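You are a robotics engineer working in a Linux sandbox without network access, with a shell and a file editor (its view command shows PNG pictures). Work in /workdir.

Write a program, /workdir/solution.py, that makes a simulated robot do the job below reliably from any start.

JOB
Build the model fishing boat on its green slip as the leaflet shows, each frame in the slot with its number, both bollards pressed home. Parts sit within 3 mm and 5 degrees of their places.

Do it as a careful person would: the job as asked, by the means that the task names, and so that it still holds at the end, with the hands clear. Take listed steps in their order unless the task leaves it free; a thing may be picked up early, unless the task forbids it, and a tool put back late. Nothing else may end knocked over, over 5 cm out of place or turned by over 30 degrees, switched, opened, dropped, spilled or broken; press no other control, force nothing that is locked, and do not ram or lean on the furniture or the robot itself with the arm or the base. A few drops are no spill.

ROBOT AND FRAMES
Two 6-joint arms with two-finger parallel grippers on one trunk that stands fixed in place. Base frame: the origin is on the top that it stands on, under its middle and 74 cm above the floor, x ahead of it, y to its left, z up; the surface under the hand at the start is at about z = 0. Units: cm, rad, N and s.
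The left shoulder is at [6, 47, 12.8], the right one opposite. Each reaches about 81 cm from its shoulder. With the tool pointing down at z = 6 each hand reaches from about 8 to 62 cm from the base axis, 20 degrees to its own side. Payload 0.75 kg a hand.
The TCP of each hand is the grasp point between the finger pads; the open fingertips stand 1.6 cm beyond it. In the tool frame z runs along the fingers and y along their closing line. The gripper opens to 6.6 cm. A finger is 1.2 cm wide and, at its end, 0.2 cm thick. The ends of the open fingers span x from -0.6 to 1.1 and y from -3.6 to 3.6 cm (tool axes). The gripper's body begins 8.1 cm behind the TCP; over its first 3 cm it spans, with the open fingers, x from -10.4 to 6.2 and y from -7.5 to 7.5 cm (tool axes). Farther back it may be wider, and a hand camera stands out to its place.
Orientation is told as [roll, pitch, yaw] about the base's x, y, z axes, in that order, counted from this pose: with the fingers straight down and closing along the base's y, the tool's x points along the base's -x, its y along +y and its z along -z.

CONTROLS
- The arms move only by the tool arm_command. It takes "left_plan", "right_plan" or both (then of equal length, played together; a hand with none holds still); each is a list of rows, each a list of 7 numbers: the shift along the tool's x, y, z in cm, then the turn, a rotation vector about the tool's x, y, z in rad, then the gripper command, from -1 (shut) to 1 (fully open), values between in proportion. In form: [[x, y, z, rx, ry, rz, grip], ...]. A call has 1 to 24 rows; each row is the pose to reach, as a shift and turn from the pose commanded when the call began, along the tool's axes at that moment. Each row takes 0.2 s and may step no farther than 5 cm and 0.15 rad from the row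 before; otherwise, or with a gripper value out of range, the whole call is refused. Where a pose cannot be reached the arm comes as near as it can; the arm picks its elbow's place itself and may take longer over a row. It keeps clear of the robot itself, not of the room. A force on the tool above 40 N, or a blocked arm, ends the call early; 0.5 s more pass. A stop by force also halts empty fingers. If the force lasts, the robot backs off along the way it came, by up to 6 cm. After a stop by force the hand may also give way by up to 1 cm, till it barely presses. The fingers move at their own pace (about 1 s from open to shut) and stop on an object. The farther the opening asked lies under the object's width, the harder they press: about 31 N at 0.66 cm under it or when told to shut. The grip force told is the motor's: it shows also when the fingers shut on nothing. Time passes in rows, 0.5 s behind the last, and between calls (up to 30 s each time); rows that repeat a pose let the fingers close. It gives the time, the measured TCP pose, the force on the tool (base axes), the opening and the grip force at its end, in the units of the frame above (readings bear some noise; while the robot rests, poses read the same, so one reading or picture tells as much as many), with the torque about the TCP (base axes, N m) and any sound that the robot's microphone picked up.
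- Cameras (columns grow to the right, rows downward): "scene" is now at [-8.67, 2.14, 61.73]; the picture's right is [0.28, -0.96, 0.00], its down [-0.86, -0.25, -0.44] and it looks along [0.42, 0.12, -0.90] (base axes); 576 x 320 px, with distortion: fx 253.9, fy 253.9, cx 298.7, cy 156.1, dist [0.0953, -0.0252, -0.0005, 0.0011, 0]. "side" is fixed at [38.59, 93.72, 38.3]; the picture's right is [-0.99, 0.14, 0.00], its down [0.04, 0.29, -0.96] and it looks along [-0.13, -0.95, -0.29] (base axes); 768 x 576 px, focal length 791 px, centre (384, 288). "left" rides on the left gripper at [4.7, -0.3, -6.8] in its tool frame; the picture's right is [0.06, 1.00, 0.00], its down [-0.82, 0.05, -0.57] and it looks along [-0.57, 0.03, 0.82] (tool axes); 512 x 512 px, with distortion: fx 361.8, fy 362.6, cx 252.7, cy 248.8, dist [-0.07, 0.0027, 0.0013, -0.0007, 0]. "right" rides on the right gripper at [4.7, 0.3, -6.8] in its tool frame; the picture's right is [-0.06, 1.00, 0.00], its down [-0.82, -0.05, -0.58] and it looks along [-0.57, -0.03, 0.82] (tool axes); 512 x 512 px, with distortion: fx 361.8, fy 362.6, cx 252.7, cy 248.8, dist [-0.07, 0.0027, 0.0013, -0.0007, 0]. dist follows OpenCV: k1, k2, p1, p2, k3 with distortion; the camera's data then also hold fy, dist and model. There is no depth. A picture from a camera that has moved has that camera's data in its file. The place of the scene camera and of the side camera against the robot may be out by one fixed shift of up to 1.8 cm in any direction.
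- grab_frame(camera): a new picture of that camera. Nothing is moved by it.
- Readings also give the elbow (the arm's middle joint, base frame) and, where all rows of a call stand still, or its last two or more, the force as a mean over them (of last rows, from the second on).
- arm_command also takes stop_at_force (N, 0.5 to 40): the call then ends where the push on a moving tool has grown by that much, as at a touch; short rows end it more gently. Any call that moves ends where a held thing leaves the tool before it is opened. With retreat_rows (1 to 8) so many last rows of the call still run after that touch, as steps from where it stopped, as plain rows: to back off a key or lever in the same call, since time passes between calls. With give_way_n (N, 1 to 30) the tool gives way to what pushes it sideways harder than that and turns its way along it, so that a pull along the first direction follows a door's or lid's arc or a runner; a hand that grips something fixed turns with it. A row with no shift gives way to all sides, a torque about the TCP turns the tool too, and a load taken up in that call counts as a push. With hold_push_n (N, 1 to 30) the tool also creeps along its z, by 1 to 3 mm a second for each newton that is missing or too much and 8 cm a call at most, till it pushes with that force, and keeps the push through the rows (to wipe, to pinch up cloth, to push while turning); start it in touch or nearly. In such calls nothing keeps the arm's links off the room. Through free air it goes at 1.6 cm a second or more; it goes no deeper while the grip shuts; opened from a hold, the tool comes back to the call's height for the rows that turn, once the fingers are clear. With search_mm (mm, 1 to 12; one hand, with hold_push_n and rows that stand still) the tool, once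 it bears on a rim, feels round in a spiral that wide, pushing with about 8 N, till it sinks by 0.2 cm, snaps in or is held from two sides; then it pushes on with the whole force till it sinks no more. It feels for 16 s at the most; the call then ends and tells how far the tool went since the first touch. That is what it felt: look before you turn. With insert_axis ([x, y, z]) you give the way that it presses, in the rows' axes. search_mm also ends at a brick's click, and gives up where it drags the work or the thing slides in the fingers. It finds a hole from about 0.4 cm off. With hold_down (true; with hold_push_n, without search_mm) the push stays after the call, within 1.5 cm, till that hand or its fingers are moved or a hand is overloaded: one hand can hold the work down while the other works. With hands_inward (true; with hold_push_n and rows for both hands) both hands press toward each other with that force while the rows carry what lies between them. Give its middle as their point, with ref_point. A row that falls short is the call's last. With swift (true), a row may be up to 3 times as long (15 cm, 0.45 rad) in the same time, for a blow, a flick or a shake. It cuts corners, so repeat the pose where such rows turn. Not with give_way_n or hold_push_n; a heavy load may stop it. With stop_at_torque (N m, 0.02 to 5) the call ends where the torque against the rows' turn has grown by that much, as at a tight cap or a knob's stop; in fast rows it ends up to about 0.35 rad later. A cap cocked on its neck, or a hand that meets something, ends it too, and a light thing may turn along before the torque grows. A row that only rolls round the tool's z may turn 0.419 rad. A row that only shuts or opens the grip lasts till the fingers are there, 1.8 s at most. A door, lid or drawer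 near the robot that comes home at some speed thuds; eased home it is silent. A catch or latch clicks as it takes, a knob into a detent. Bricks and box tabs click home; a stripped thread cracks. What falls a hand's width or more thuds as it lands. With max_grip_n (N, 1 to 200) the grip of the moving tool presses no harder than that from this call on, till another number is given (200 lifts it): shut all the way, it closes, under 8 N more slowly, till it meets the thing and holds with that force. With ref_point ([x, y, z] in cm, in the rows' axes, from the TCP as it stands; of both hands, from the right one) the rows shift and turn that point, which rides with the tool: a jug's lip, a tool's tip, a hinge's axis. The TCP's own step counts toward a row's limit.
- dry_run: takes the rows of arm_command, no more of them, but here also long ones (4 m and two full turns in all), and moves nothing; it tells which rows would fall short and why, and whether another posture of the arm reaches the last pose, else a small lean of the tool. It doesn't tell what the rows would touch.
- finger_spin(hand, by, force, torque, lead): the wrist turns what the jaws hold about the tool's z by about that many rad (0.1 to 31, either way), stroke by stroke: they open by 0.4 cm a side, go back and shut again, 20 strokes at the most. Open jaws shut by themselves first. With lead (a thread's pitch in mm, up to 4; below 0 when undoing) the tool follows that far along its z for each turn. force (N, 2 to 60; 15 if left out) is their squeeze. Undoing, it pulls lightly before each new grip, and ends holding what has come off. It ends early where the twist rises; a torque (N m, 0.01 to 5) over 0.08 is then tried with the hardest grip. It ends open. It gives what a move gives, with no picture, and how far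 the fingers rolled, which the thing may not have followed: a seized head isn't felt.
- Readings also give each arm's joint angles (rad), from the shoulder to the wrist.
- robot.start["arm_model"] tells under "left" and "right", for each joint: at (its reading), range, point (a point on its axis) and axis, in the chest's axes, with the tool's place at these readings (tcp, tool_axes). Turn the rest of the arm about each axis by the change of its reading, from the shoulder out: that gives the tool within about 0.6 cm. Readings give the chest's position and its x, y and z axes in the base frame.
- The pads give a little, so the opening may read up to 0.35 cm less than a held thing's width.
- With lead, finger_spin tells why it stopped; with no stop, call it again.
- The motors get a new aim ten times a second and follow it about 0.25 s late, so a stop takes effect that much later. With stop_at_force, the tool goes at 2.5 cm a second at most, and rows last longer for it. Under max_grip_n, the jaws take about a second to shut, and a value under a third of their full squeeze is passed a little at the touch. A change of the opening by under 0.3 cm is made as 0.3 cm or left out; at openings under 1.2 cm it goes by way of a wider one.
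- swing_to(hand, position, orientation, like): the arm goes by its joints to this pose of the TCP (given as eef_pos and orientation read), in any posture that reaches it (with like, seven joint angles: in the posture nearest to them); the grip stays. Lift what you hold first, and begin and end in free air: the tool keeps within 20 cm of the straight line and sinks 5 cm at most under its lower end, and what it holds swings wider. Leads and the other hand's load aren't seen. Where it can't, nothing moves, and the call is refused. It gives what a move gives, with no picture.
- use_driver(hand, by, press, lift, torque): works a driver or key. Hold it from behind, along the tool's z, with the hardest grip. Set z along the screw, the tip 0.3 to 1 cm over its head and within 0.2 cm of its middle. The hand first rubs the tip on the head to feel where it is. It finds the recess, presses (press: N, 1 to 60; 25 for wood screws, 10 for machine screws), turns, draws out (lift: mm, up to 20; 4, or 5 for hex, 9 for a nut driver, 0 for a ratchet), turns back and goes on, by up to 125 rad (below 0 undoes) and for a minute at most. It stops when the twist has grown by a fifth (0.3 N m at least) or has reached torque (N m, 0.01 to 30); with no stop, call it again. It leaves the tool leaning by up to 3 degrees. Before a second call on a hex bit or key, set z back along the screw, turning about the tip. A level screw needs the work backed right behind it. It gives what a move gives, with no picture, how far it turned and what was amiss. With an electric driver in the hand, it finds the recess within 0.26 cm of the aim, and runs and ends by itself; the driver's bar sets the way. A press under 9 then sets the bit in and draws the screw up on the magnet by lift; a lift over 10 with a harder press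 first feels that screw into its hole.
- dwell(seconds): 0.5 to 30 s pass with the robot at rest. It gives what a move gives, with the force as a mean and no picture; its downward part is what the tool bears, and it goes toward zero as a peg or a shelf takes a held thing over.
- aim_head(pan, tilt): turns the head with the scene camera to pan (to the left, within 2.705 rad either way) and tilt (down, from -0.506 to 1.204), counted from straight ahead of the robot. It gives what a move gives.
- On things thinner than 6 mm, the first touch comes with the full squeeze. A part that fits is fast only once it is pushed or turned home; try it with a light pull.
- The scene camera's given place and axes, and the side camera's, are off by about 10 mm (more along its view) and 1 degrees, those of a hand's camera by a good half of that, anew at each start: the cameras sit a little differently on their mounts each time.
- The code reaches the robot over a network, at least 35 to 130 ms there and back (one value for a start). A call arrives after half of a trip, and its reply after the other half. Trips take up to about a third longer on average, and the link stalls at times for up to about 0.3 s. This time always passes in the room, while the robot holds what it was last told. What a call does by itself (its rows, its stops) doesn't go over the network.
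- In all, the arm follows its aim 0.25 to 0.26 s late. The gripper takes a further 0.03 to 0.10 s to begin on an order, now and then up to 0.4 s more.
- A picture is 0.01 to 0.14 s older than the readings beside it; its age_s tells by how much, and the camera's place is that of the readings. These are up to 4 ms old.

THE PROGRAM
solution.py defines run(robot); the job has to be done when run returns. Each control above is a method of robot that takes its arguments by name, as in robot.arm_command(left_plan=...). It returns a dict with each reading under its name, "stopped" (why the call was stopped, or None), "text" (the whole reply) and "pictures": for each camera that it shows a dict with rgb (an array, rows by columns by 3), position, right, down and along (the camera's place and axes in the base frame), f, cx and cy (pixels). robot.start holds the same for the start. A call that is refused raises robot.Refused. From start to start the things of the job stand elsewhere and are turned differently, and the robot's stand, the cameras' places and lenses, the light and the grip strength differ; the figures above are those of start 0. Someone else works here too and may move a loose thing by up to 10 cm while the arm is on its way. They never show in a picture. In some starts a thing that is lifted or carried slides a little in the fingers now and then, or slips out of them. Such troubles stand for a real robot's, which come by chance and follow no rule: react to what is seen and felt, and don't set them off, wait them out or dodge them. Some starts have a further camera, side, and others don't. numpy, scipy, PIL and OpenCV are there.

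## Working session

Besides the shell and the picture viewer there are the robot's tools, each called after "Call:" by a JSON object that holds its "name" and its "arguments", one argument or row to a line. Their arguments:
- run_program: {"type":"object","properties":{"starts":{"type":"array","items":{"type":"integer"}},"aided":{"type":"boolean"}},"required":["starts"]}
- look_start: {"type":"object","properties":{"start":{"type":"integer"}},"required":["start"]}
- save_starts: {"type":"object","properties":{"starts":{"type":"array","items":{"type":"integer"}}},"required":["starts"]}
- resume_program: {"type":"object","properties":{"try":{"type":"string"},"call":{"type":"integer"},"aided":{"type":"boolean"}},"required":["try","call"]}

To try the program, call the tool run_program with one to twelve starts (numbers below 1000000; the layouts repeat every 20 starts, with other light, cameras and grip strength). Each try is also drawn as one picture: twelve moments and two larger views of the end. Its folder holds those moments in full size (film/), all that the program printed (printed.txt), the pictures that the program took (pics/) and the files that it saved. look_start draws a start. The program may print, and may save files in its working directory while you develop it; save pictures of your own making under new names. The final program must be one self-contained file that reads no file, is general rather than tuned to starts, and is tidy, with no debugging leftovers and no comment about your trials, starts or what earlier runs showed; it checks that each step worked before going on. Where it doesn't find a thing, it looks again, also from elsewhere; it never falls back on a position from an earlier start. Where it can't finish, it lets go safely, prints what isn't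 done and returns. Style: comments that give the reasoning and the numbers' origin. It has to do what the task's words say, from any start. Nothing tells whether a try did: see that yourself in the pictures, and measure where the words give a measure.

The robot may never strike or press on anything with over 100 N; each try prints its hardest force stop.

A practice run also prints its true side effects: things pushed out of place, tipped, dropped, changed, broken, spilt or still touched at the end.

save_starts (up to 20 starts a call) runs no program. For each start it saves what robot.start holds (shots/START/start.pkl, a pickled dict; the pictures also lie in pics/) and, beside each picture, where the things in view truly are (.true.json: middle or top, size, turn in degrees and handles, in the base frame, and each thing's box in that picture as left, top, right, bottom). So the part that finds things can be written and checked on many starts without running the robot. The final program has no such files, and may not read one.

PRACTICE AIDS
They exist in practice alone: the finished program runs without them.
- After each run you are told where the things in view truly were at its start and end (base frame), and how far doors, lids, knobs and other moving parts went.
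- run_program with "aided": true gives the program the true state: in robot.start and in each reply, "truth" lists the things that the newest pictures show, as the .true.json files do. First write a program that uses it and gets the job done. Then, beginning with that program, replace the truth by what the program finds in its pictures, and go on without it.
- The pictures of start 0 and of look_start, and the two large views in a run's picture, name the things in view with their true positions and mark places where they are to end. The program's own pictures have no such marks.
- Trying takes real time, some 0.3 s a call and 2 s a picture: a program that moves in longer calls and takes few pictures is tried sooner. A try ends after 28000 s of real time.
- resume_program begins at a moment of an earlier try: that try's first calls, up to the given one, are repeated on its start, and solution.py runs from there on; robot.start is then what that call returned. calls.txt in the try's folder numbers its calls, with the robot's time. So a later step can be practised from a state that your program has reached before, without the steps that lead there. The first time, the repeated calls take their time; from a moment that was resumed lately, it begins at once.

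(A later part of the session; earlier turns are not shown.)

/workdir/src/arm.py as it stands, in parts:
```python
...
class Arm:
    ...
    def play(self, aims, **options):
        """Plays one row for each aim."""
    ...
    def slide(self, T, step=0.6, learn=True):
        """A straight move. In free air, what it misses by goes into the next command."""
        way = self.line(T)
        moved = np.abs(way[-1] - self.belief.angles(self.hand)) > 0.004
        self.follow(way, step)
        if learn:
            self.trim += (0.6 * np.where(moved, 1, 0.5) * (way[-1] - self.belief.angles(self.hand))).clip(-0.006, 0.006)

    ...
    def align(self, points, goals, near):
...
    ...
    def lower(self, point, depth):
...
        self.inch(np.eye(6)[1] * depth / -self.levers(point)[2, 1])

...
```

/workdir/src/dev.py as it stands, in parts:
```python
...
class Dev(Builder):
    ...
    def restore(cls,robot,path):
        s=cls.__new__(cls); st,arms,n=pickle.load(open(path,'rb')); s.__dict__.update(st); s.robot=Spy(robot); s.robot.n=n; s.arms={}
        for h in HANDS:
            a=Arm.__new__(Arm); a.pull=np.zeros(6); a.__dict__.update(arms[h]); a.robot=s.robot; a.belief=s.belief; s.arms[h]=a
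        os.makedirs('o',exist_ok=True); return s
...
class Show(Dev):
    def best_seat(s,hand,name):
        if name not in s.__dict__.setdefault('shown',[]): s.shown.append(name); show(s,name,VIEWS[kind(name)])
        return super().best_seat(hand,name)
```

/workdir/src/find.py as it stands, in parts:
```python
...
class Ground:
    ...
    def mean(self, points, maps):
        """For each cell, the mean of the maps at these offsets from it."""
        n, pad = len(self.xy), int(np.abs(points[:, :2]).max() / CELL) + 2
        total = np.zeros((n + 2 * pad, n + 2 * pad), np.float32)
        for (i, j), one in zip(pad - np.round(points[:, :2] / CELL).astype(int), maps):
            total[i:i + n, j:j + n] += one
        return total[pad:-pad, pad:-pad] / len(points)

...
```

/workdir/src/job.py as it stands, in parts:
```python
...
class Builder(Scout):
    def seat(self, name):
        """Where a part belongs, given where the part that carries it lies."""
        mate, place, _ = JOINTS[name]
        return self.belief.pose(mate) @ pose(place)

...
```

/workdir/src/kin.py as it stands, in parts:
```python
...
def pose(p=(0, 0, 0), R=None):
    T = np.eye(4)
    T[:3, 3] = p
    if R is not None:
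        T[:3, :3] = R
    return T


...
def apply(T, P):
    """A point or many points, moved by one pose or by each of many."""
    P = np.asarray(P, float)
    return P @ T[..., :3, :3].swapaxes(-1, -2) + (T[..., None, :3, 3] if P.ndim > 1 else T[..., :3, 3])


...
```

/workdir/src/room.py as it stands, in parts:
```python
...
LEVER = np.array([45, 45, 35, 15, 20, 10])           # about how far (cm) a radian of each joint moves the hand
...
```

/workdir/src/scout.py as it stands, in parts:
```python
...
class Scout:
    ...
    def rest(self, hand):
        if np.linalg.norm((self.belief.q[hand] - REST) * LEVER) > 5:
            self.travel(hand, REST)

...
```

Call:
{"name": "resume_program", "arguments": {
  "try": "020_start5",
  "call": 705
}}

```text
start 5: the program ran to its end; ended at 1628 s after 97 calls; force stops 0; side effects: mb bollard0 is still touched; picture: runs/024_start5/film.png
truly, at the start (base frame, cm): boat keel middle [46.3, -0.1, 5.4], turned -90.0 degrees; red dot frame middle [25.7, 33.5, 3.5], turned 0.0 degrees; orange dot frame middle [41.3, 33.5, 3.5], turned 0.0 degrees; yellow dot frame middle [30.9, 33.5, 3.5], turned 0.0 degrees; green dot frame middle [46.5, 33.5, 3.5], turned 0.0 degrees; blue dot frame middle [36.1, 33.5, 3.5], turned 0.0 degrees; purple dot frame middle [20.5, 33.5, 3.5], turned 0.0 degrees; deck stringer middle [35.5, 20.8, 2.2], turned 0.0 degrees; deck stringer middle [35.5, 24.4, 2.2], turned 0.0 degrees; boat deck middle [36.7, 0.0, 2.7], turned -90.0 degrees; white wheelhouse middle [45.0, -22.7, 3.0], turned -99.0 degrees; wheelhouse roof middle [48.4, -39.5, 1.5], turned 132.0 degrees; hatch cover middle [34.5, -27.7, 1.8], turned 140.0 degrees; boat funnel middle [28.4, -37.5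, 3.8], turned -1.0 degrees; tall mast middle [25.0, -22.5, 7.2], turned -90.0 degrees; short mast middle [25.0, -27.5, 5.4], turned -90.0 degrees
truly, at the end (base frame, cm): boat keel middle [23.0, -0.1, 7.6], turned -90.0 degrees; red dot frame middle [23.0, 10.9, 8.1], turned -90.0 degrees; orange dot frame middle [23.0, 6.6, 8.1], turned -90.0 degrees; yellow dot frame middle [23.0, 2.2, 8.1], turned -89.0 degrees; green dot frame middle [23.0, -2.2, 8.1], turned -90.0 degrees; blue dot frame middle [23.0, -6.6, 8.1], turned -89.0 degrees; purple dot frame middle [23.0, -11.0, 8.1], turned 90.0 degrees; boat deck middle [23.0, -0.1, 11.6], turned -90.0 degrees; white wheelhouse middle [23.0, 5.3, 13.2], turned -90.0 degrees; wheelhouse roof middle [23.0, 5.3, 15.2], turned -90.0 degrees; hatch cover middle [23.0, -4.7, 12.3], turned 90.0 degrees; boat funnel middle [23.0, 0.1, 14.0], turned -61.0 degrees; tall mast middle [25.0, -22.5, 7.2], turned -90.0 degrees; short mast middle [25.0, -27.5, 5.4], turned -90.0 degrees; black bollard middle [23.2, -13.0, 17.6], turned -149.0 degrees; black bollard middle [19.2, -27.9, 1.5], turned -72.0 degrees
```

```bash
cd /workdir && head -24 runs/024_start5/printed.txt | tr -s ' ' | cut -c1-200
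```

```text
[0. 0. 0. 2.1 4.9 0. ] > [-0.2 -0.3 -0.1 -0.1 0.2 6. ] [ 0.3 -0.4 1.1 -0.4 1.7 0. ] [0. 0. 0. 0. 0. 0.] [-0.3 0. 0.3 0.1 0.2 0. ]
[ 0. 0. 0. 2. -7.8 0. ] > [ 0.5 0.2 0. 0.1 -7.2 0. ] [-0.2 0. 0.1 0. -2. 0. ] [ 0.1 -0.3 0.2 0.1 -0.7 0. ] [0. 0. 0. 0. 0. 0.]
[ 0. 16. 0. 0. 0. 0.] > [ 0.8 19.8 0.2 -2.2 0.4 0. ] [-0. 0.2 0.1 0. -0.1 0. ] [-0. 0.2 0.1 0. -0.1 0. ] [0. 0. 0. 0. 0. 0.]
[0. 0. 0. 5.4 2.7 0. ] > [-0.4 -0.2 -0.1 4.8 0.1 0. ] [ 0.2 -0.1 0.2 0.1 0.2 0. ] [0. 0. 0. 0. 0. 0.] [ 0.1 -0.3 0.6 -0.2 -0. 0. ]
[ 0. 0. 0. -3.2 3.5 0. ] > [ 0. -0.6 0.4 0.3 2.4 -2. ] [ 0. -0.2 -0.1 -0. 0.1 0. ] [ 0. -0.2 -0.1 -0. 0.1 0. ] [-0. -0.1 0.1 0.1 0.1 0. ]
[ 0. -16. 0. 0. 0. 0.] > [ -0.5 -17.7 -0.2 0.3 1.6 0. ] [ 0. -0.2 -0.1 -0. 0.1 0. ] [-0.2 -0.1 -0.1 -0.1 0. 0. ] [-0. -0.2 0.1 0. 0.2 0. ]
[0. 0. 0. 2.2 1.8 0. ] > [ 0.5 0.4 -0.1 3.1 1.7 -2. ] [ 0.1 -0.7 -0.1 2. -0.2 0. ] [ 0. -0.2 -0.1 -0. 0.1 0. ] [ 0.6 0. 0.2 -0.3 0.3 -2. ]
[0. 0. 0. 0.2 3.3 0. ] > [ 0. -0. 0.7 -1.6 0.4 0. ] [-0. -0.1 0.1 0.1 0.1 0. ] [0. 0. 0. 0. 0. 0.] [-0. -0.1 0.1 0.1 0.1 0. ]
[ 0. 16. 0. 0. 0. 0.] > [ 0. 15.6 -0. 0. 2.6 2. ] [-0. 0.2 0.1 0. -0.1 0. ] [0. 0. 0. 0. 0. 0.] [ 0. 0. 0. 0. 0. -2.]
[ 0. 0. 0. -4.4 -1. 0. ] > [ 0.1 0.7 -1. -10.6 2.4 2. ] [ 0. -1.1 0.1 0.1 -0.5 0. ] [0. 0. 0. 0. 0. 0.] [ 0.2 0.2 0.5 -1.6 0.1 0. ]
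[ 0. 0. 0. -2.9 3.6 0. ] > [-0.2 -0.3 -0.1 -0.1 0.2 0. ] [-0. -0.2 0.1 0. 0.2 0. ] [0. 0. 0. 0. 0. 0.] [0. 0. 0. 0. 0. 0.]
[ 0. -16. 0. 0. 0. 0.] > [ -0.5 -13.9 -0.5 3.6 2.7 0. ] [ 0. -0.7 0. 0. -0.2 0. ] [ 0. -0.2 -0.1 -0. 0.1 0. ] [ 0.1 -0. -0.5 0.3 0.2 0. ]
[ 0. 0. 0. 0.2 -1.8 0. ] > [ 0.4 -0.5 -0.3 -0.1 0.1 0. ] [ 0. -0.2 -0.1 -0. 0.1 0. ] [ 0. -0.1 -0.2 -0.1 -0.1 0. ] [ 0. -1. 0.3 0.2 -0.5 0. ]
[ 0. 0. 0. -4.7 -1.5 0. ] > [-0.3 -0.4 -0.2 -2.2 -0.8 0. ] [ 0. -0.1 -0.2 -0.1 -0.1 0. ] [ 0.2 -0.2 -0. 0. 0.1 0. ] [ 0. -0.2 -0.1 -0. 0.1 0. ]
[ 0. 16. 0. 0. 0. 0.] > [ 0.3 2.4 0.5 -1.7 -0. 2. ] [ 0.2 0.5 -0.3 -0.1 0.2 0. ] [0. 0. 0. 0. 0. 0.] [-0. 0.7 -1.3 0.4 0.9 0. ]
[ 0. 0. 0. 0. -1.7 0. ] > [ 0. 1.4 -0.5 -0.3 0.2 2. ] [-0.2 0.1 -0.2 -0.1 -0.2 0. ] [0. 0. 0. 0. 0. 0.] [-0.1 -0.2 0. -0. -0.9 0. ]
[0. 0. 0. 7.8 6. 0. ] > [ 0.5 0.3 0.4 4.4 -0. -2. ] [0.3 0.3 0.1 0.1 0.8 0. ] [0. 0. 0. 0. 0. 0.] [0. 0. 0. 0. 0. 0.]
[ 0. -16. 0. 0. 0. 0.] > [-0.7 -1.6 0.1 2.9 -0.2 0. ] [-0.1 -0.7 0.2 0. 0.6 0. ] [ 0. -0.6 0.1 0.1 -0.2 0. ] [-0.2 -0.2 0. -0.1 0.2 0. ]
[ 0. 0. 0. -16.3 -11.3 0. ] > [ 0.1 -0.2 -0.5 -15.2 -10.1 2. ] [ 0. -0.2 -0.1 -0. 0.1 0. ] [-0. -0.2 0.1 0. 0.2 0. ] [ 0. -0.5 0.8 -0.7 -0.3 0. ]
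[ 0. 0. 0. -1. -2.5 0. ] > [0. 0. 0. 0. 0. 0.] [ 0. -0.2 -0.1 -0. 0.1 0. ] [-0. -0.9 0.4 0.2 -0.5 0. ] [ 0. -0.2 -0.1 -0. 0.1 0. ]
[ 0. 16. 0. 0. 0. 0.] > [ 0.7 0.4 0.6 -3.5 -4. 0. ] [-0. 0.1 0.1 0. -0.1 0. ] [-0. 0.9 -0.2 -0.1 0.6 0. ] [-0.1 0. 0.3 0.1 -0.8 0. ]
[0. 0. 0. 1.3 1.3 0. ] > [0. 0. 0. 0. 0. 0.] [-0.4 0.2 0.1 -0. 0. 0. ] [0. 0. 0. 0. 0. 0.] [ 0.1 -0. 0.6 -0.2 -0.2 0. ]
[ 0. 0. 0. 12.7 -6.7 0. ] > [ 0.1 0.1 0. 11. -4.1 -2. ] [-0. 0.2 0.3 0.2 0. 0. ] [0. 0. 0. 0. 0. 0.] [-0. 0.2 0.1 0. -0.1 0. ]
[ 0. -16. 0. 0. 0. 0.] > [-0.5 -1.8 0.5 5.2 -1.8 0. ] [ 0. -0.3 -0.2 -0.1 0.1 0. ] [ 0.3 0.5 -0.3 -0.1 1.5 0. ] [-0. -0.2 0.1 0. 0.2 0. ]
```

```bash
cd /workdir && cat > solution.py <<'E'
import sys; sys.path.insert(0,'/workdir/src')
from dev import *
import arm as A
def run(robot):
  try:
    s=Dev.restore(robot,'/workdir/runs/020_start5/ck_above.pkl'); b=s.belief; s.k=0; name=s.tag='bollard 1'; hand='right'; arm=s.arms[hand]; A.debug=lambda *a:None
    turn=s.best_seat(hand,name); s.rest('left')
    tool=lambda h: s.seat(name)@turn@pose((0,0,h))@inv(b.value[name])
    tip=lambda: apply(b.value[name],np.zeros((1,3))); goal=lambda h,d=(0,0): apply(s.seat(name),np.array([[*d,h]]))
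    for wig,drag in ((0,1),(1,1),(1,0),(2,.5)):
        n=[0]
        def inch(step):
            n[0]+=1; pull,arm.pull=arm.pull,np.sign(step); aim=arm.aim+arm.DRAG*(arm.pull-pull)*(1,1,1,drag,drag,1)
            count=int(np.linalg.norm(step*LEVER)/.25)+1; w=np.eye(6)[1]*.006*(-arm.pull[1] or 1)
            arm.play([aim+step*(k+1)/count for k in range(count)]+[aim+step+w,aim+step]*wig)
        arm.inch=inch; rng=np.random.default_rng(0); out=[]
        for k in range(12):
            d=rng.normal(0,.15,2); arm.slide(tool(4),.4,False); arm.slide(pose((*d,0))@tool(3),.3); n[0]=0; arm.align(tip(),goal(3,d),.04); c=n[0]
            P=apply(b.tool(hand),tip())[0]; arm.lower(P,.6); Q=apply(b.tool(hand),tip())[0]; out.append((c,*((Q-P)*10),np.linalg.norm((Q-goal(3,d)[0])[:2])*10))
        out=np.array(out); print(wig,drag,'inches',out[:,0],'drift mean',out[:,1:4].mean(0).round(2),'sd',out[:,1:4].std(0).round(2),'miss',np.sort(out[:,4]).round(1))
  finally: print(' '*3200)
E
```

```text
(no output)
```

Call:
{"name": "resume_program", "arguments": {
  "try": "020_start5",
  "call": 705
}}

```text
start 5: the program ran to its end; ended at 2041 s after 304 calls; force stops 0; side effects: mb bollard0 is still touched; picture: runs/025_start5/film.png
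truly, at the start (base frame, cm): boat keel middle [46.3, -0.1, 5.4], turned -90.0 degrees; red dot frame middle [25.7, 33.5, 3.5], turned 0.0 degrees; orange dot frame middle [41.3, 33.5, 3.5], turned 0.0 degrees; yellow dot frame middle [30.9, 33.5, 3.5], turned 0.0 degrees; green dot frame middle [46.5, 33.5, 3.5], turned 0.0 degrees; blue dot frame middle [36.1, 33.5, 3.5], turned 0.0 degrees; purple dot frame middle [20.5, 33.5, 3.5], turned 0.0 degrees; deck stringer middle [35.5, 20.8, 2.2], turned 0.0 degrees; deck stringer middle [35.5, 24.4, 2.2], turned 0.0 degrees; boat deck middle [36.7, 0.0, 2.7], turned -90.0 degrees; white wheelhouse middle [45.0, -22.7, 3.0], turned -99.0 degrees; wheelhouse roof middle [48.4, -39.5, 1.5], turned 132.0 degrees; hatch cover middle [34.5, -27.7, 1.8], turned 140.0 degrees; boat funnel middle [28.4, -37.5, 3.8], turned -1.0 degrees; tall mast middle [25.0, -22.5, 7.2], turned -90.0 degrees; short mast middle [25.0, -27.5, 5.4], turned -90.0 degrees
truly, at the end (base frame, cm): boat keel middle [23.0, -0.1, 7.6], turned -90.0 degrees; red dot frame middle [23.0, 10.9, 8.1], turned -90.0 degrees; orange dot frame middle [23.0, 6.6, 8.1], turned -90.0 degrees; yellow dot frame middle [23.0, 2.2, 8.1], turned -89.0 degrees; green dot frame middle [23.0, -2.2, 8.1], turned -90.0 degrees; blue dot frame middle [23.0, -6.6, 8.1], turned -89.0 degrees; purple dot frame middle [23.0, -11.0, 8.1], turned 90.0 degrees; boat deck middle [23.0, -0.1, 11.6], turned -90.0 degrees; white wheelhouse middle [23.0, 5.3, 13.2], turned -90.0 degrees; wheelhouse roof middle [23.0, 5.3, 15.2], turned -90.0 degrees; hatch cover middle [23.0, -4.7, 12.3], turned 90.0 degrees; boat funnel middle [23.0, 0.1, 14.0], turned -61.0 degrees; tall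 mast middle [25.0, -22.5, 7.2], turned -90.0 degrees; short mast middle [25.0, -27.5, 5.4], turned -90.0 degrees; black bollard middle [22.9, -13.0, 14.7], turned -146.0 degrees; black bollard middle [19.2, -27.9, 1.5], turned -72.0 degrees
```

```bash
cd /workdir && head -24 runs/025_start5/printed.txt | tr -s ' ' | cut -c1-250
```

```text
0 1 inches [2. 2. 1. 7. 1. 2. 2. 0. 4. 7. 8. 7.] drift mean [-0.14 0.49 -6.11] sd [0.32 0.43 0.74] miss [0.2 0.3 0.4 0.4 0.6 0.6 0.6 0.6 0.7 0.8 0.9 1. ]
1 1 inches [ 5. 2. 2. 8. 4. 3. 0. 15. 8. 1. 1. 2.] drift mean [-0.06 0.54 -5.78] sd [0.22 0.5 0.96] miss [0.3 0.3 0.4 0.4 0.5 0.5 0.6 0.6 0.7 0.8 0.8 1.7]
1 0 inches [0. 6. 8. 2. 1. 1. 4. 3. 0. 3. 1. 1.] drift mean [-0.01 0.19 -6. ] sd [0.3 0.42 0.82] miss [0.2 0.2 0.2 0.3 0.3 0.3 0.4 0.5 0.6 0.6 0.7 1.1]
2 0.5 inches [10. 2. 2. 3. 5. 2. 3. 0. 0. 1. 2. 5.] drift mean [-0.06 0.34 -5.94] sd [0.17 0.45 0.52] miss [0.1 0.1 0.2 0.2 0.3 0.5 0.6 0.6 0.6 0.8 0.9 1.1]
 
```

```bash
cd /workdir && ls && wc -l src/*.py && cat solution.py
```

```text
__pycache__
base0.py
batch.py
crop.py
dfit.py
dims.json
dshow.py
dv.py
e1.py
f1.py
f2.py
ffit.py
fit.py
g1.py
g2.py
hys.py
kfit.py
mock.py
mont.py
o
old
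ortho.py
ov.py
pics
runs
s1.py
s2.py
s3.py
sfm.py
sfm2.py
shape.py
shots
show.py
solution.py
src
start0
t1.py
t10.py
t11.py
t2.py
t3.py
t4.py
t5.py
t6.py
t7.py
t8.py
t9.py
v
w1.py
w2.py
w3.py
w4.py
zoom.py
   134 src/arm.py
   320 src/belief.py
    60 src/dev.py
   192 src/find.py
   110 src/grasp.py
   282 src/job.py
   148 src/kin.py
   164 src/kit.py
   140 src/mesh.py
   136 src/room.py
   249 src/scout.py
   223 src/sight.py
  2158 total
import sys; sys.path.insert(0,'/workdir/src')
from dev import *
import arm as A
def run(robot):
  try:
    s=Dev.restore(robot,'/workdir/runs/020_start5/ck_above.pkl'); b=s.belief; s.k=0; name=s.tag='bollard 1'; hand='right'; arm=s.arms[hand]; A.debug=lambda *a:None
    turn=s.best_seat(hand,name); s.rest('left')
    tool=lambda h: s.seat(name)@turn@pose((0,0,h))@inv(b.value[name])
    tip=lambda: apply(b.value[name],np.zeros((1,3))); goal=lambda h,d=(0,0): apply(s.seat(name),np.array([[*d,h]]))
    for wig,drag in ((0,1),(1,1),(1,0),(2,.5)):
        n=[0]
        def inch(step):
            n[0]+=1; pull,arm.pull=arm.pull,np.sign(step); aim=arm.aim+arm.DRAG*(arm.pull-pull)*(1,1,1,drag,drag,1)
            count=int(np.linalg.norm(step*LEVER)/.25)+1; w=np.eye(6)[1]*.006*(-arm.pull[1] or 1)
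            arm.play([aim+step*(k+1)/count for k in range(count)]+[aim+step+w,aim+step]*wig)
        arm.inch=inch; rng=np.random.default_rng(0); out=[]
        for k in range(12):
            d=rng.normal(0,.15,2); arm.slide(tool(4),.4,False); arm.slide(pose((*d,0))@tool(3),.3); n[0]=0; arm.align(tip(),goal(3,d),.04); c=n[0]
            P=apply(b.tool(hand),tip())[0]; arm.lower(P,.6); Q=apply(b.tool(hand),tip())[0]; out.append((c,*((Q-P)*10),np.linalg.norm((Q-goal(3,d)[0])[:2])*10))
        out=np.array(out); print(wig,drag,'inches',out[:,0],'drift mean',out[:,1:4].mean(0).round(2),'sd',out[:,1:4].std(0).round(2),'miss',np.sort(out[:,4]).round(1))
  finally: print(' '*3200)
```

```bash
cd /workdir && cat src/kin.py src/arm.py
```

```text
import numpy as np
from scipy.spatial.transform import Rotation as Rot

debug = print

# ---- Geometry ----

EX, EY, EZ = np.eye(3)


def unit(v):
    v = np.asarray(v, float)
    return v / np.linalg.norm(v)


def skew(v):
    return np.array([[0, -v[2], v[1]], [v[2], 0, -v[0]], [-v[1], v[0], 0]])


def rot(w):
    angle = np.linalg.norm(w)
    if angle < 1e-12:
        return np.eye(3)
    K = skew(w) / angle
    return np.eye(3) + np.sin(angle) * K + (1 - np.cos(angle)) * K @ K


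def rotvec(T):
    return Rot.from_matrix(T[..., :3, :3]).as_rotvec()


def pose(p=(0, 0, 0), R=None):
    T = np.eye(4)
    T[:3, 3] = p
    if R is not None:
        T[:3, :3] = R
    return T


def inv(T):
    return np.linalg.inv(T)


def apply(T, P):
    """A point or many points, moved by one pose or by each of many."""
    P = np.asarray(P, float)
    return P @ T[..., :3, :3].swapaxes(-1, -2) + (T[..., None, :3, 3] if P.ndim > 1 else T[..., :3, 3])


def axes(z, y):
    """The rotation with this z axis whose y axis is nearest to y."""
    z = unit(z)
    y = unit(np.asarray(y, float) - z * np.dot(y, z))
    return np.column_stack([np.cross(y, z), y, z])


def nudge(step):
    return pose(step[:3], rot(step[3:]))


def difference(A, B):
    """The shift and turn, in A's axes, that lead from pose A to pose B."""
    D = inv(A) @ B
    return np.r_[D[:3, 3], rotvec(D)]


def adjoint(T):
    """Maps a small shift and turn in T's axes to the same motion about the origin."""
    A = np.zeros((6, 6))
    A[:3, :3] = A[3:, 3:] = T[:3, :3]
    A[:3, 3:] = skew(T[:3, 3]) @ T[:3, :3]
    return A


# ---- The arms' kinematics ----
# Lengths and joint ranges are those of robot.start["arm_model"]. The upper arm is cranked by CRANK rad.

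UPPER_ARM, CRANK, FOREARM, HAND = 30.585, 0.1963, 30.0, 19.98
HANDS = ('left', 'right')
SHOULDER = {'left': np.array([6, 47, 12.82]), 'right': np.array([6, -47, 12.82])}
SENSE = {'left': -1.0, 'right': 1.0}
LOWEST = np.array([-3.05, -1.81, CRANK + 0.15, -3.05, 0.2, -3.05])
HIGHEST = np.array([3.05, 1.22, 3.0, 3.05, 2.15, 3.05])
TIP = np.array([0.29, 0, 1.6])                       # the middle of the fingertips' ends, in the tool's frame
WIDEST = 6.6


def other(hand):
    return HANDS[hand == 'left']


def links(hand, q):
    """The frame of each of the six joints and of the tool, for one or many rows of joint angles."""
    q = np.asarray(q, float)
    s = SENSE[hand]
    angles = q * (s, 1, 1, s, 1, s) + (0, CRANK, -CRANK, 0, 0, 0)
    T = pose(SHOULDER[hand])
    frames = []
    for k, length in enumerate((0, 0, UPPER_ARM, FOREARM, 0, 0)):
        i, j = (0, 1) if k in (0, 3, 5) else (2, 0)
        step = np.broadcast_to(pose((0, 0, length)), q.shape[:-1] + (4, 4)).copy()
        step[..., i, i] = step[..., j, j] = np.cos(angles[..., k])
        step[..., j, i] = np.sin(angles[..., k])
        step[..., i, j] = -step[..., j, i]
        T = T @ step
        frames.append(T)
    return frames + [T @ pose((0, 0, HAND))]


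def fk(hand, q):
    return links(hand, q)[-1]


def joint_twists(hand, q):
    """The tool's motion about the base's origin for a radian of each joint, as columns."""
    frames = np.array(links(hand, q)[:6])
    about = np.array([T[:3, 2] * SENSE[hand] if k in (0, 3, 5) else T[:3, 1] for k, T in enumerate(frames)])
    return np.vstack([np.cross(frames[:, :3, 3], about).T, about.T])


def ik(hand, T):
    """Joint angles (elbow up, wrist bent forward) for one or many tool poses, or as near as the arm stretches."""
    s = SENSE[hand]
    x, y, z = np.moveaxis(T[..., :3, 3] - T[..., :3, 2] * HAND - SHOULDER[hand], -1, 0)
    d = np.sqrt(x * x + y * y + z * z).clip(1, UPPER_ARM + FOREARM - 1e-6)
    bearing, lean = np.arctan2(y, x), np.arctan2(np.hypot(x, y), z)
    a = np.arccos((UPPER_ARM ** 2 + d * d - FOREARM ** 2) / (2 * UPPER_ARM * d))
    b = np.arccos((FOREARM ** 2 + d * d - UPPER_ARM ** 2) / (2 * FOREARM * d))
    forearm = Rot.from_euler('ZY', np.stack([bearing, lean + b], -1).reshape(-1, 2)).as_matrix()
    M = forearm.reshape(d.shape + (3, 3)).swapaxes(-1, -2) @ T[..., :3, :3]
    return np.stack([s * bearing, lean - a - CRANK, a + b + CRANK, s * np.arctan2(M[..., 1, 2], M[..., 0, 2]),
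                     np.arccos(M[..., 2, 2].clip(-1, 1)), s * np.arctan2(M[..., 2, 1], -M[..., 2, 0])], -1)


def slack(q):
    """About how far (rad) an arm is from its stops, from a straight elbow or wrist, and from a wrist over its foot."""
    out = UPPER_ARM * np.sin(q[..., 1] + CRANK) + FOREARM * np.sin(q[..., 1] + q[..., 2])
    return np.minimum(np.minimum(q - LOWEST, HIGHEST - q).min(-1), (out - 8) / 20)


def joints(reply, hand):
    """The six joint angles; the third of the seven that are told is always zero.

    They are told in steps of 1.5 mrad, but the tool's place to 0.1 mm, so that is used to refine them."""
    q = np.delete(np.array(reply[hand + '_joint angles'], float), 2)
    J, place = joint_twists(hand, q), fk(hand, q)[:3, 3]
    J = J[:3] - skew(place) @ J[3:]
    return q + J.T @ np.linalg.solve(J @ J.T + (0.01 / 0.0005) ** 2 * np.eye(3), reply[hand + '_eef_pos'] - place)
from room import *

# ---- Moving the arms ----

SOME_JOINTS = np.arange(1, 64)[:, None] >> np.arange(6) & 1          # every choice of one or more joints


class Trouble(Exception):
    """A step did not go as planned."""


class Arm:
    """Drives one arm by its joint angles, since that is where sag and friction act."""

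    # From moves in free air (rad): how far each joint hangs under its full load, and trails when it has moved.
    SAG = np.array([0, -0.027, -0.008, -0.012, -0.010, 0])
    DRAG = np.array([0.004, 0.009, 0.006, 0.0025, 0.002, 0.004])

    def __init__(self, robot, belief, hand):
        self.robot, self.belief, self.hand = robot, belief, hand
        self.aim, self.grip, self.reply = belief.q[hand], 1.0, robot.start
        self.trim, self.pull = np.zeros(6), np.zeros(6)

    def note(self, reply):
        self.reply = reply
        for hand in HANDS:
            self.belief.read(hand, joints(reply, hand), reply[hand + '_width'])

    def aims(self, way):
        """The commands that lead the joints from where they are along these true angles."""
        way = np.array(way)
        moves = np.diff(np.vstack([self.belief.angles(self.hand), way]), axis=0)
        self.pull, aims = np.zeros(6), []
        for q, move in zip(way, moves):
            self.pull = (self.pull + move / 0.004).clip(-1, 1)
            q = q - self.belief.error(self.hand, q)
            aims.append(q + self.SAG * Belief.load(self.hand, q) + self.DRAG * self.pull + self.trim)
        return aims

    def swing(self, q):
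        """Goes to these joint readings by an absolute command, so that the commanded pose is known afterwards."""
        T = fk(self.hand, q)
        turn = Rot.from_matrix(T[:3, :3] @ np.diag([-1.0, 1, -1])).as_euler('xyz')
        self.note(self.robot.swing_to(hand=self.hand, position=T[:3, 3].tolist(), orientation=turn.tolist(),
                                      like=np.insert(q, 2, 0).tolist()))
        self.aim, self.trim = q, np.zeros(6)

    def play(self, aims, **options):
        """Plays one row for each aim."""
        for k in range(0, len(aims), 24):
            T = fk(self.hand, self.aim)
            rows = [difference(T, fk(self.hand, q)).tolist() + [self.grip] for q in aims[k:k + 24]]
            self.note(self.robot.arm_command(**{self.hand + '_plan': rows}, **options))
            self.aim = aims[k + len(rows) - 1]
            q = self.belief.q[self.hand]
            if self.reply['stopped'] or np.linalg.norm((self.aim - q) * LEVER) > 6:
                debug('STOP', self.aim.round(2), q.round(2), self.reply.get('text', '')[:400])
                self.aim = q
                raise Trouble(f"the {self.hand} arm stopped short: {self.reply['stopped']}")

    def follow(self, way, step):
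        """Moves along a close chain of true joint angles, by about step (cm) a row, easing in and out."""
        chain = np.array([self.aim] + self.aims(way))
        T = fk(self.hand, chain)
        length = np.maximum(np.linalg.norm(np.diff(T[:, :3, 3], axis=0), axis=1) / step,
                            np.linalg.norm(rotvec(inv(T[:-1]) @ T[1:]), axis=1) / min(0.05 * step, 0.12))
        length = np.r_[0, np.cumsum(length + 1e-9)]
        count = int(length[-1]) + 3
        pace = np.minimum(np.minimum(np.arange(1, count + 1), np.arange(count, 0, -1)), 2)
        at = np.cumsum(pace) / pace.sum() * length[-1]
        self.play(list(np.column_stack([np.interp(at, length, column) for column in chain.T])))

    def line(self, T):
        """True joint angles along the straight line from where the tool is to T."""
        start = self.belief.tool(self.hand)
        step = difference(start, T)
        count = int(np.linalg.norm(step * (1, 1, 1, 10, 10, 10)) / 0.3) + 1
        way = self.belief.solve(self.hand, np.array([start @ nudge(step * (k + 1) / count) for k in range(count)]))
        if np.abs(np.diff(np.vstack([self.belief.angles(self.hand), way]), axis=0)).max() > 0.3:
            raise Trouble(f'the {self.hand} arm cannot go straight there')
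        return way

    def slide(self, T, step=0.6, learn=True):
        """A straight move. In free air, what it misses by goes into the next command."""
        way = self.line(T)
        moved = np.abs(way[-1] - self.belief.angles(self.hand)) > 0.004
        self.follow(way, step)
        if learn:
            self.trim += (0.6 * np.where(moved, 1, 0.5) * (way[-1] - self.belief.angles(self.hand))).clip(-0.006, 0.006)

    def inch(self, step):
        """Turns some joints a little. The others are eased to the middle of their dead bands, where they stick."""
        pull, self.pull = self.pull, np.sign(step)
        aim = self.aim + self.DRAG * (self.pull - pull)
        count = int(np.linalg.norm(step * LEVER) / 0.25) + 1
        self.play([aim + step * (k + 1) / count for k in range(count)])

    def levers(self, point):
        """How a point that rides with the tool moves for a radian of each joint."""
        twists = adjoint(self.belief.value['stand']) @ joint_twists(self.hand, self.belief.angles(self.hand))
        return twists[:3] - skew(point) @ twists[3:]

    def align(self, points, goals, near):
        """Brings points of the tool's frame to within near of their goals sideways, and 4 times that in height.

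        A joint sticks and slips, and lands about 2 mrad off; so each try turns only the joints that are worth it."""
        weights = np.array([1, 1, 0.25])
        for k in range(15):
            P = apply(self.belief.tool(self.hand), points)
            miss = (goals - P) * weights
            if np.linalg.norm(miss, axis=1).max() < near:
                break
            J = np.concatenate([self.levers(p) * weights[:, None] for p in P] + [2 * np.eye(6)]) * SOME_JOINTS[:, None]
            wanted = np.r_[miss.ravel(), np.zeros(6)]
            steps = np.linalg.pinv(J) @ wanted * SOME_JOINTS
            left = np.einsum('nij,nj->ni', J, steps) - wanted
            step = steps[((left ** 2).sum(1) + (0.002 ** 2 * J ** 2).sum((1, 2))).argmin()]
            debug('        inch', ((goals - P) * 10).round(1).tolist(), (step * 1000).round(1))
            self.inch(step)

    def lower(self, point, depth):
        """Lowers a point by the shoulder alone. That is about as high as the deck, so the point goes straight down."""
        self.inch(np.eye(6)[1] * depth / -self.levers(point)[2, 1])

    def jaws(self, opening):
        grip = float(np.clip(2 * opening / WIDEST - 1, -1, 1))
        if grip != self.grip:
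            self.grip = grip
            self.play([self.aim])

    def shut(self, force):
        self.grip = -1.0
        self.play([self.aim], max_grip_n=force)
        self.play([self.aim] * 2)
```

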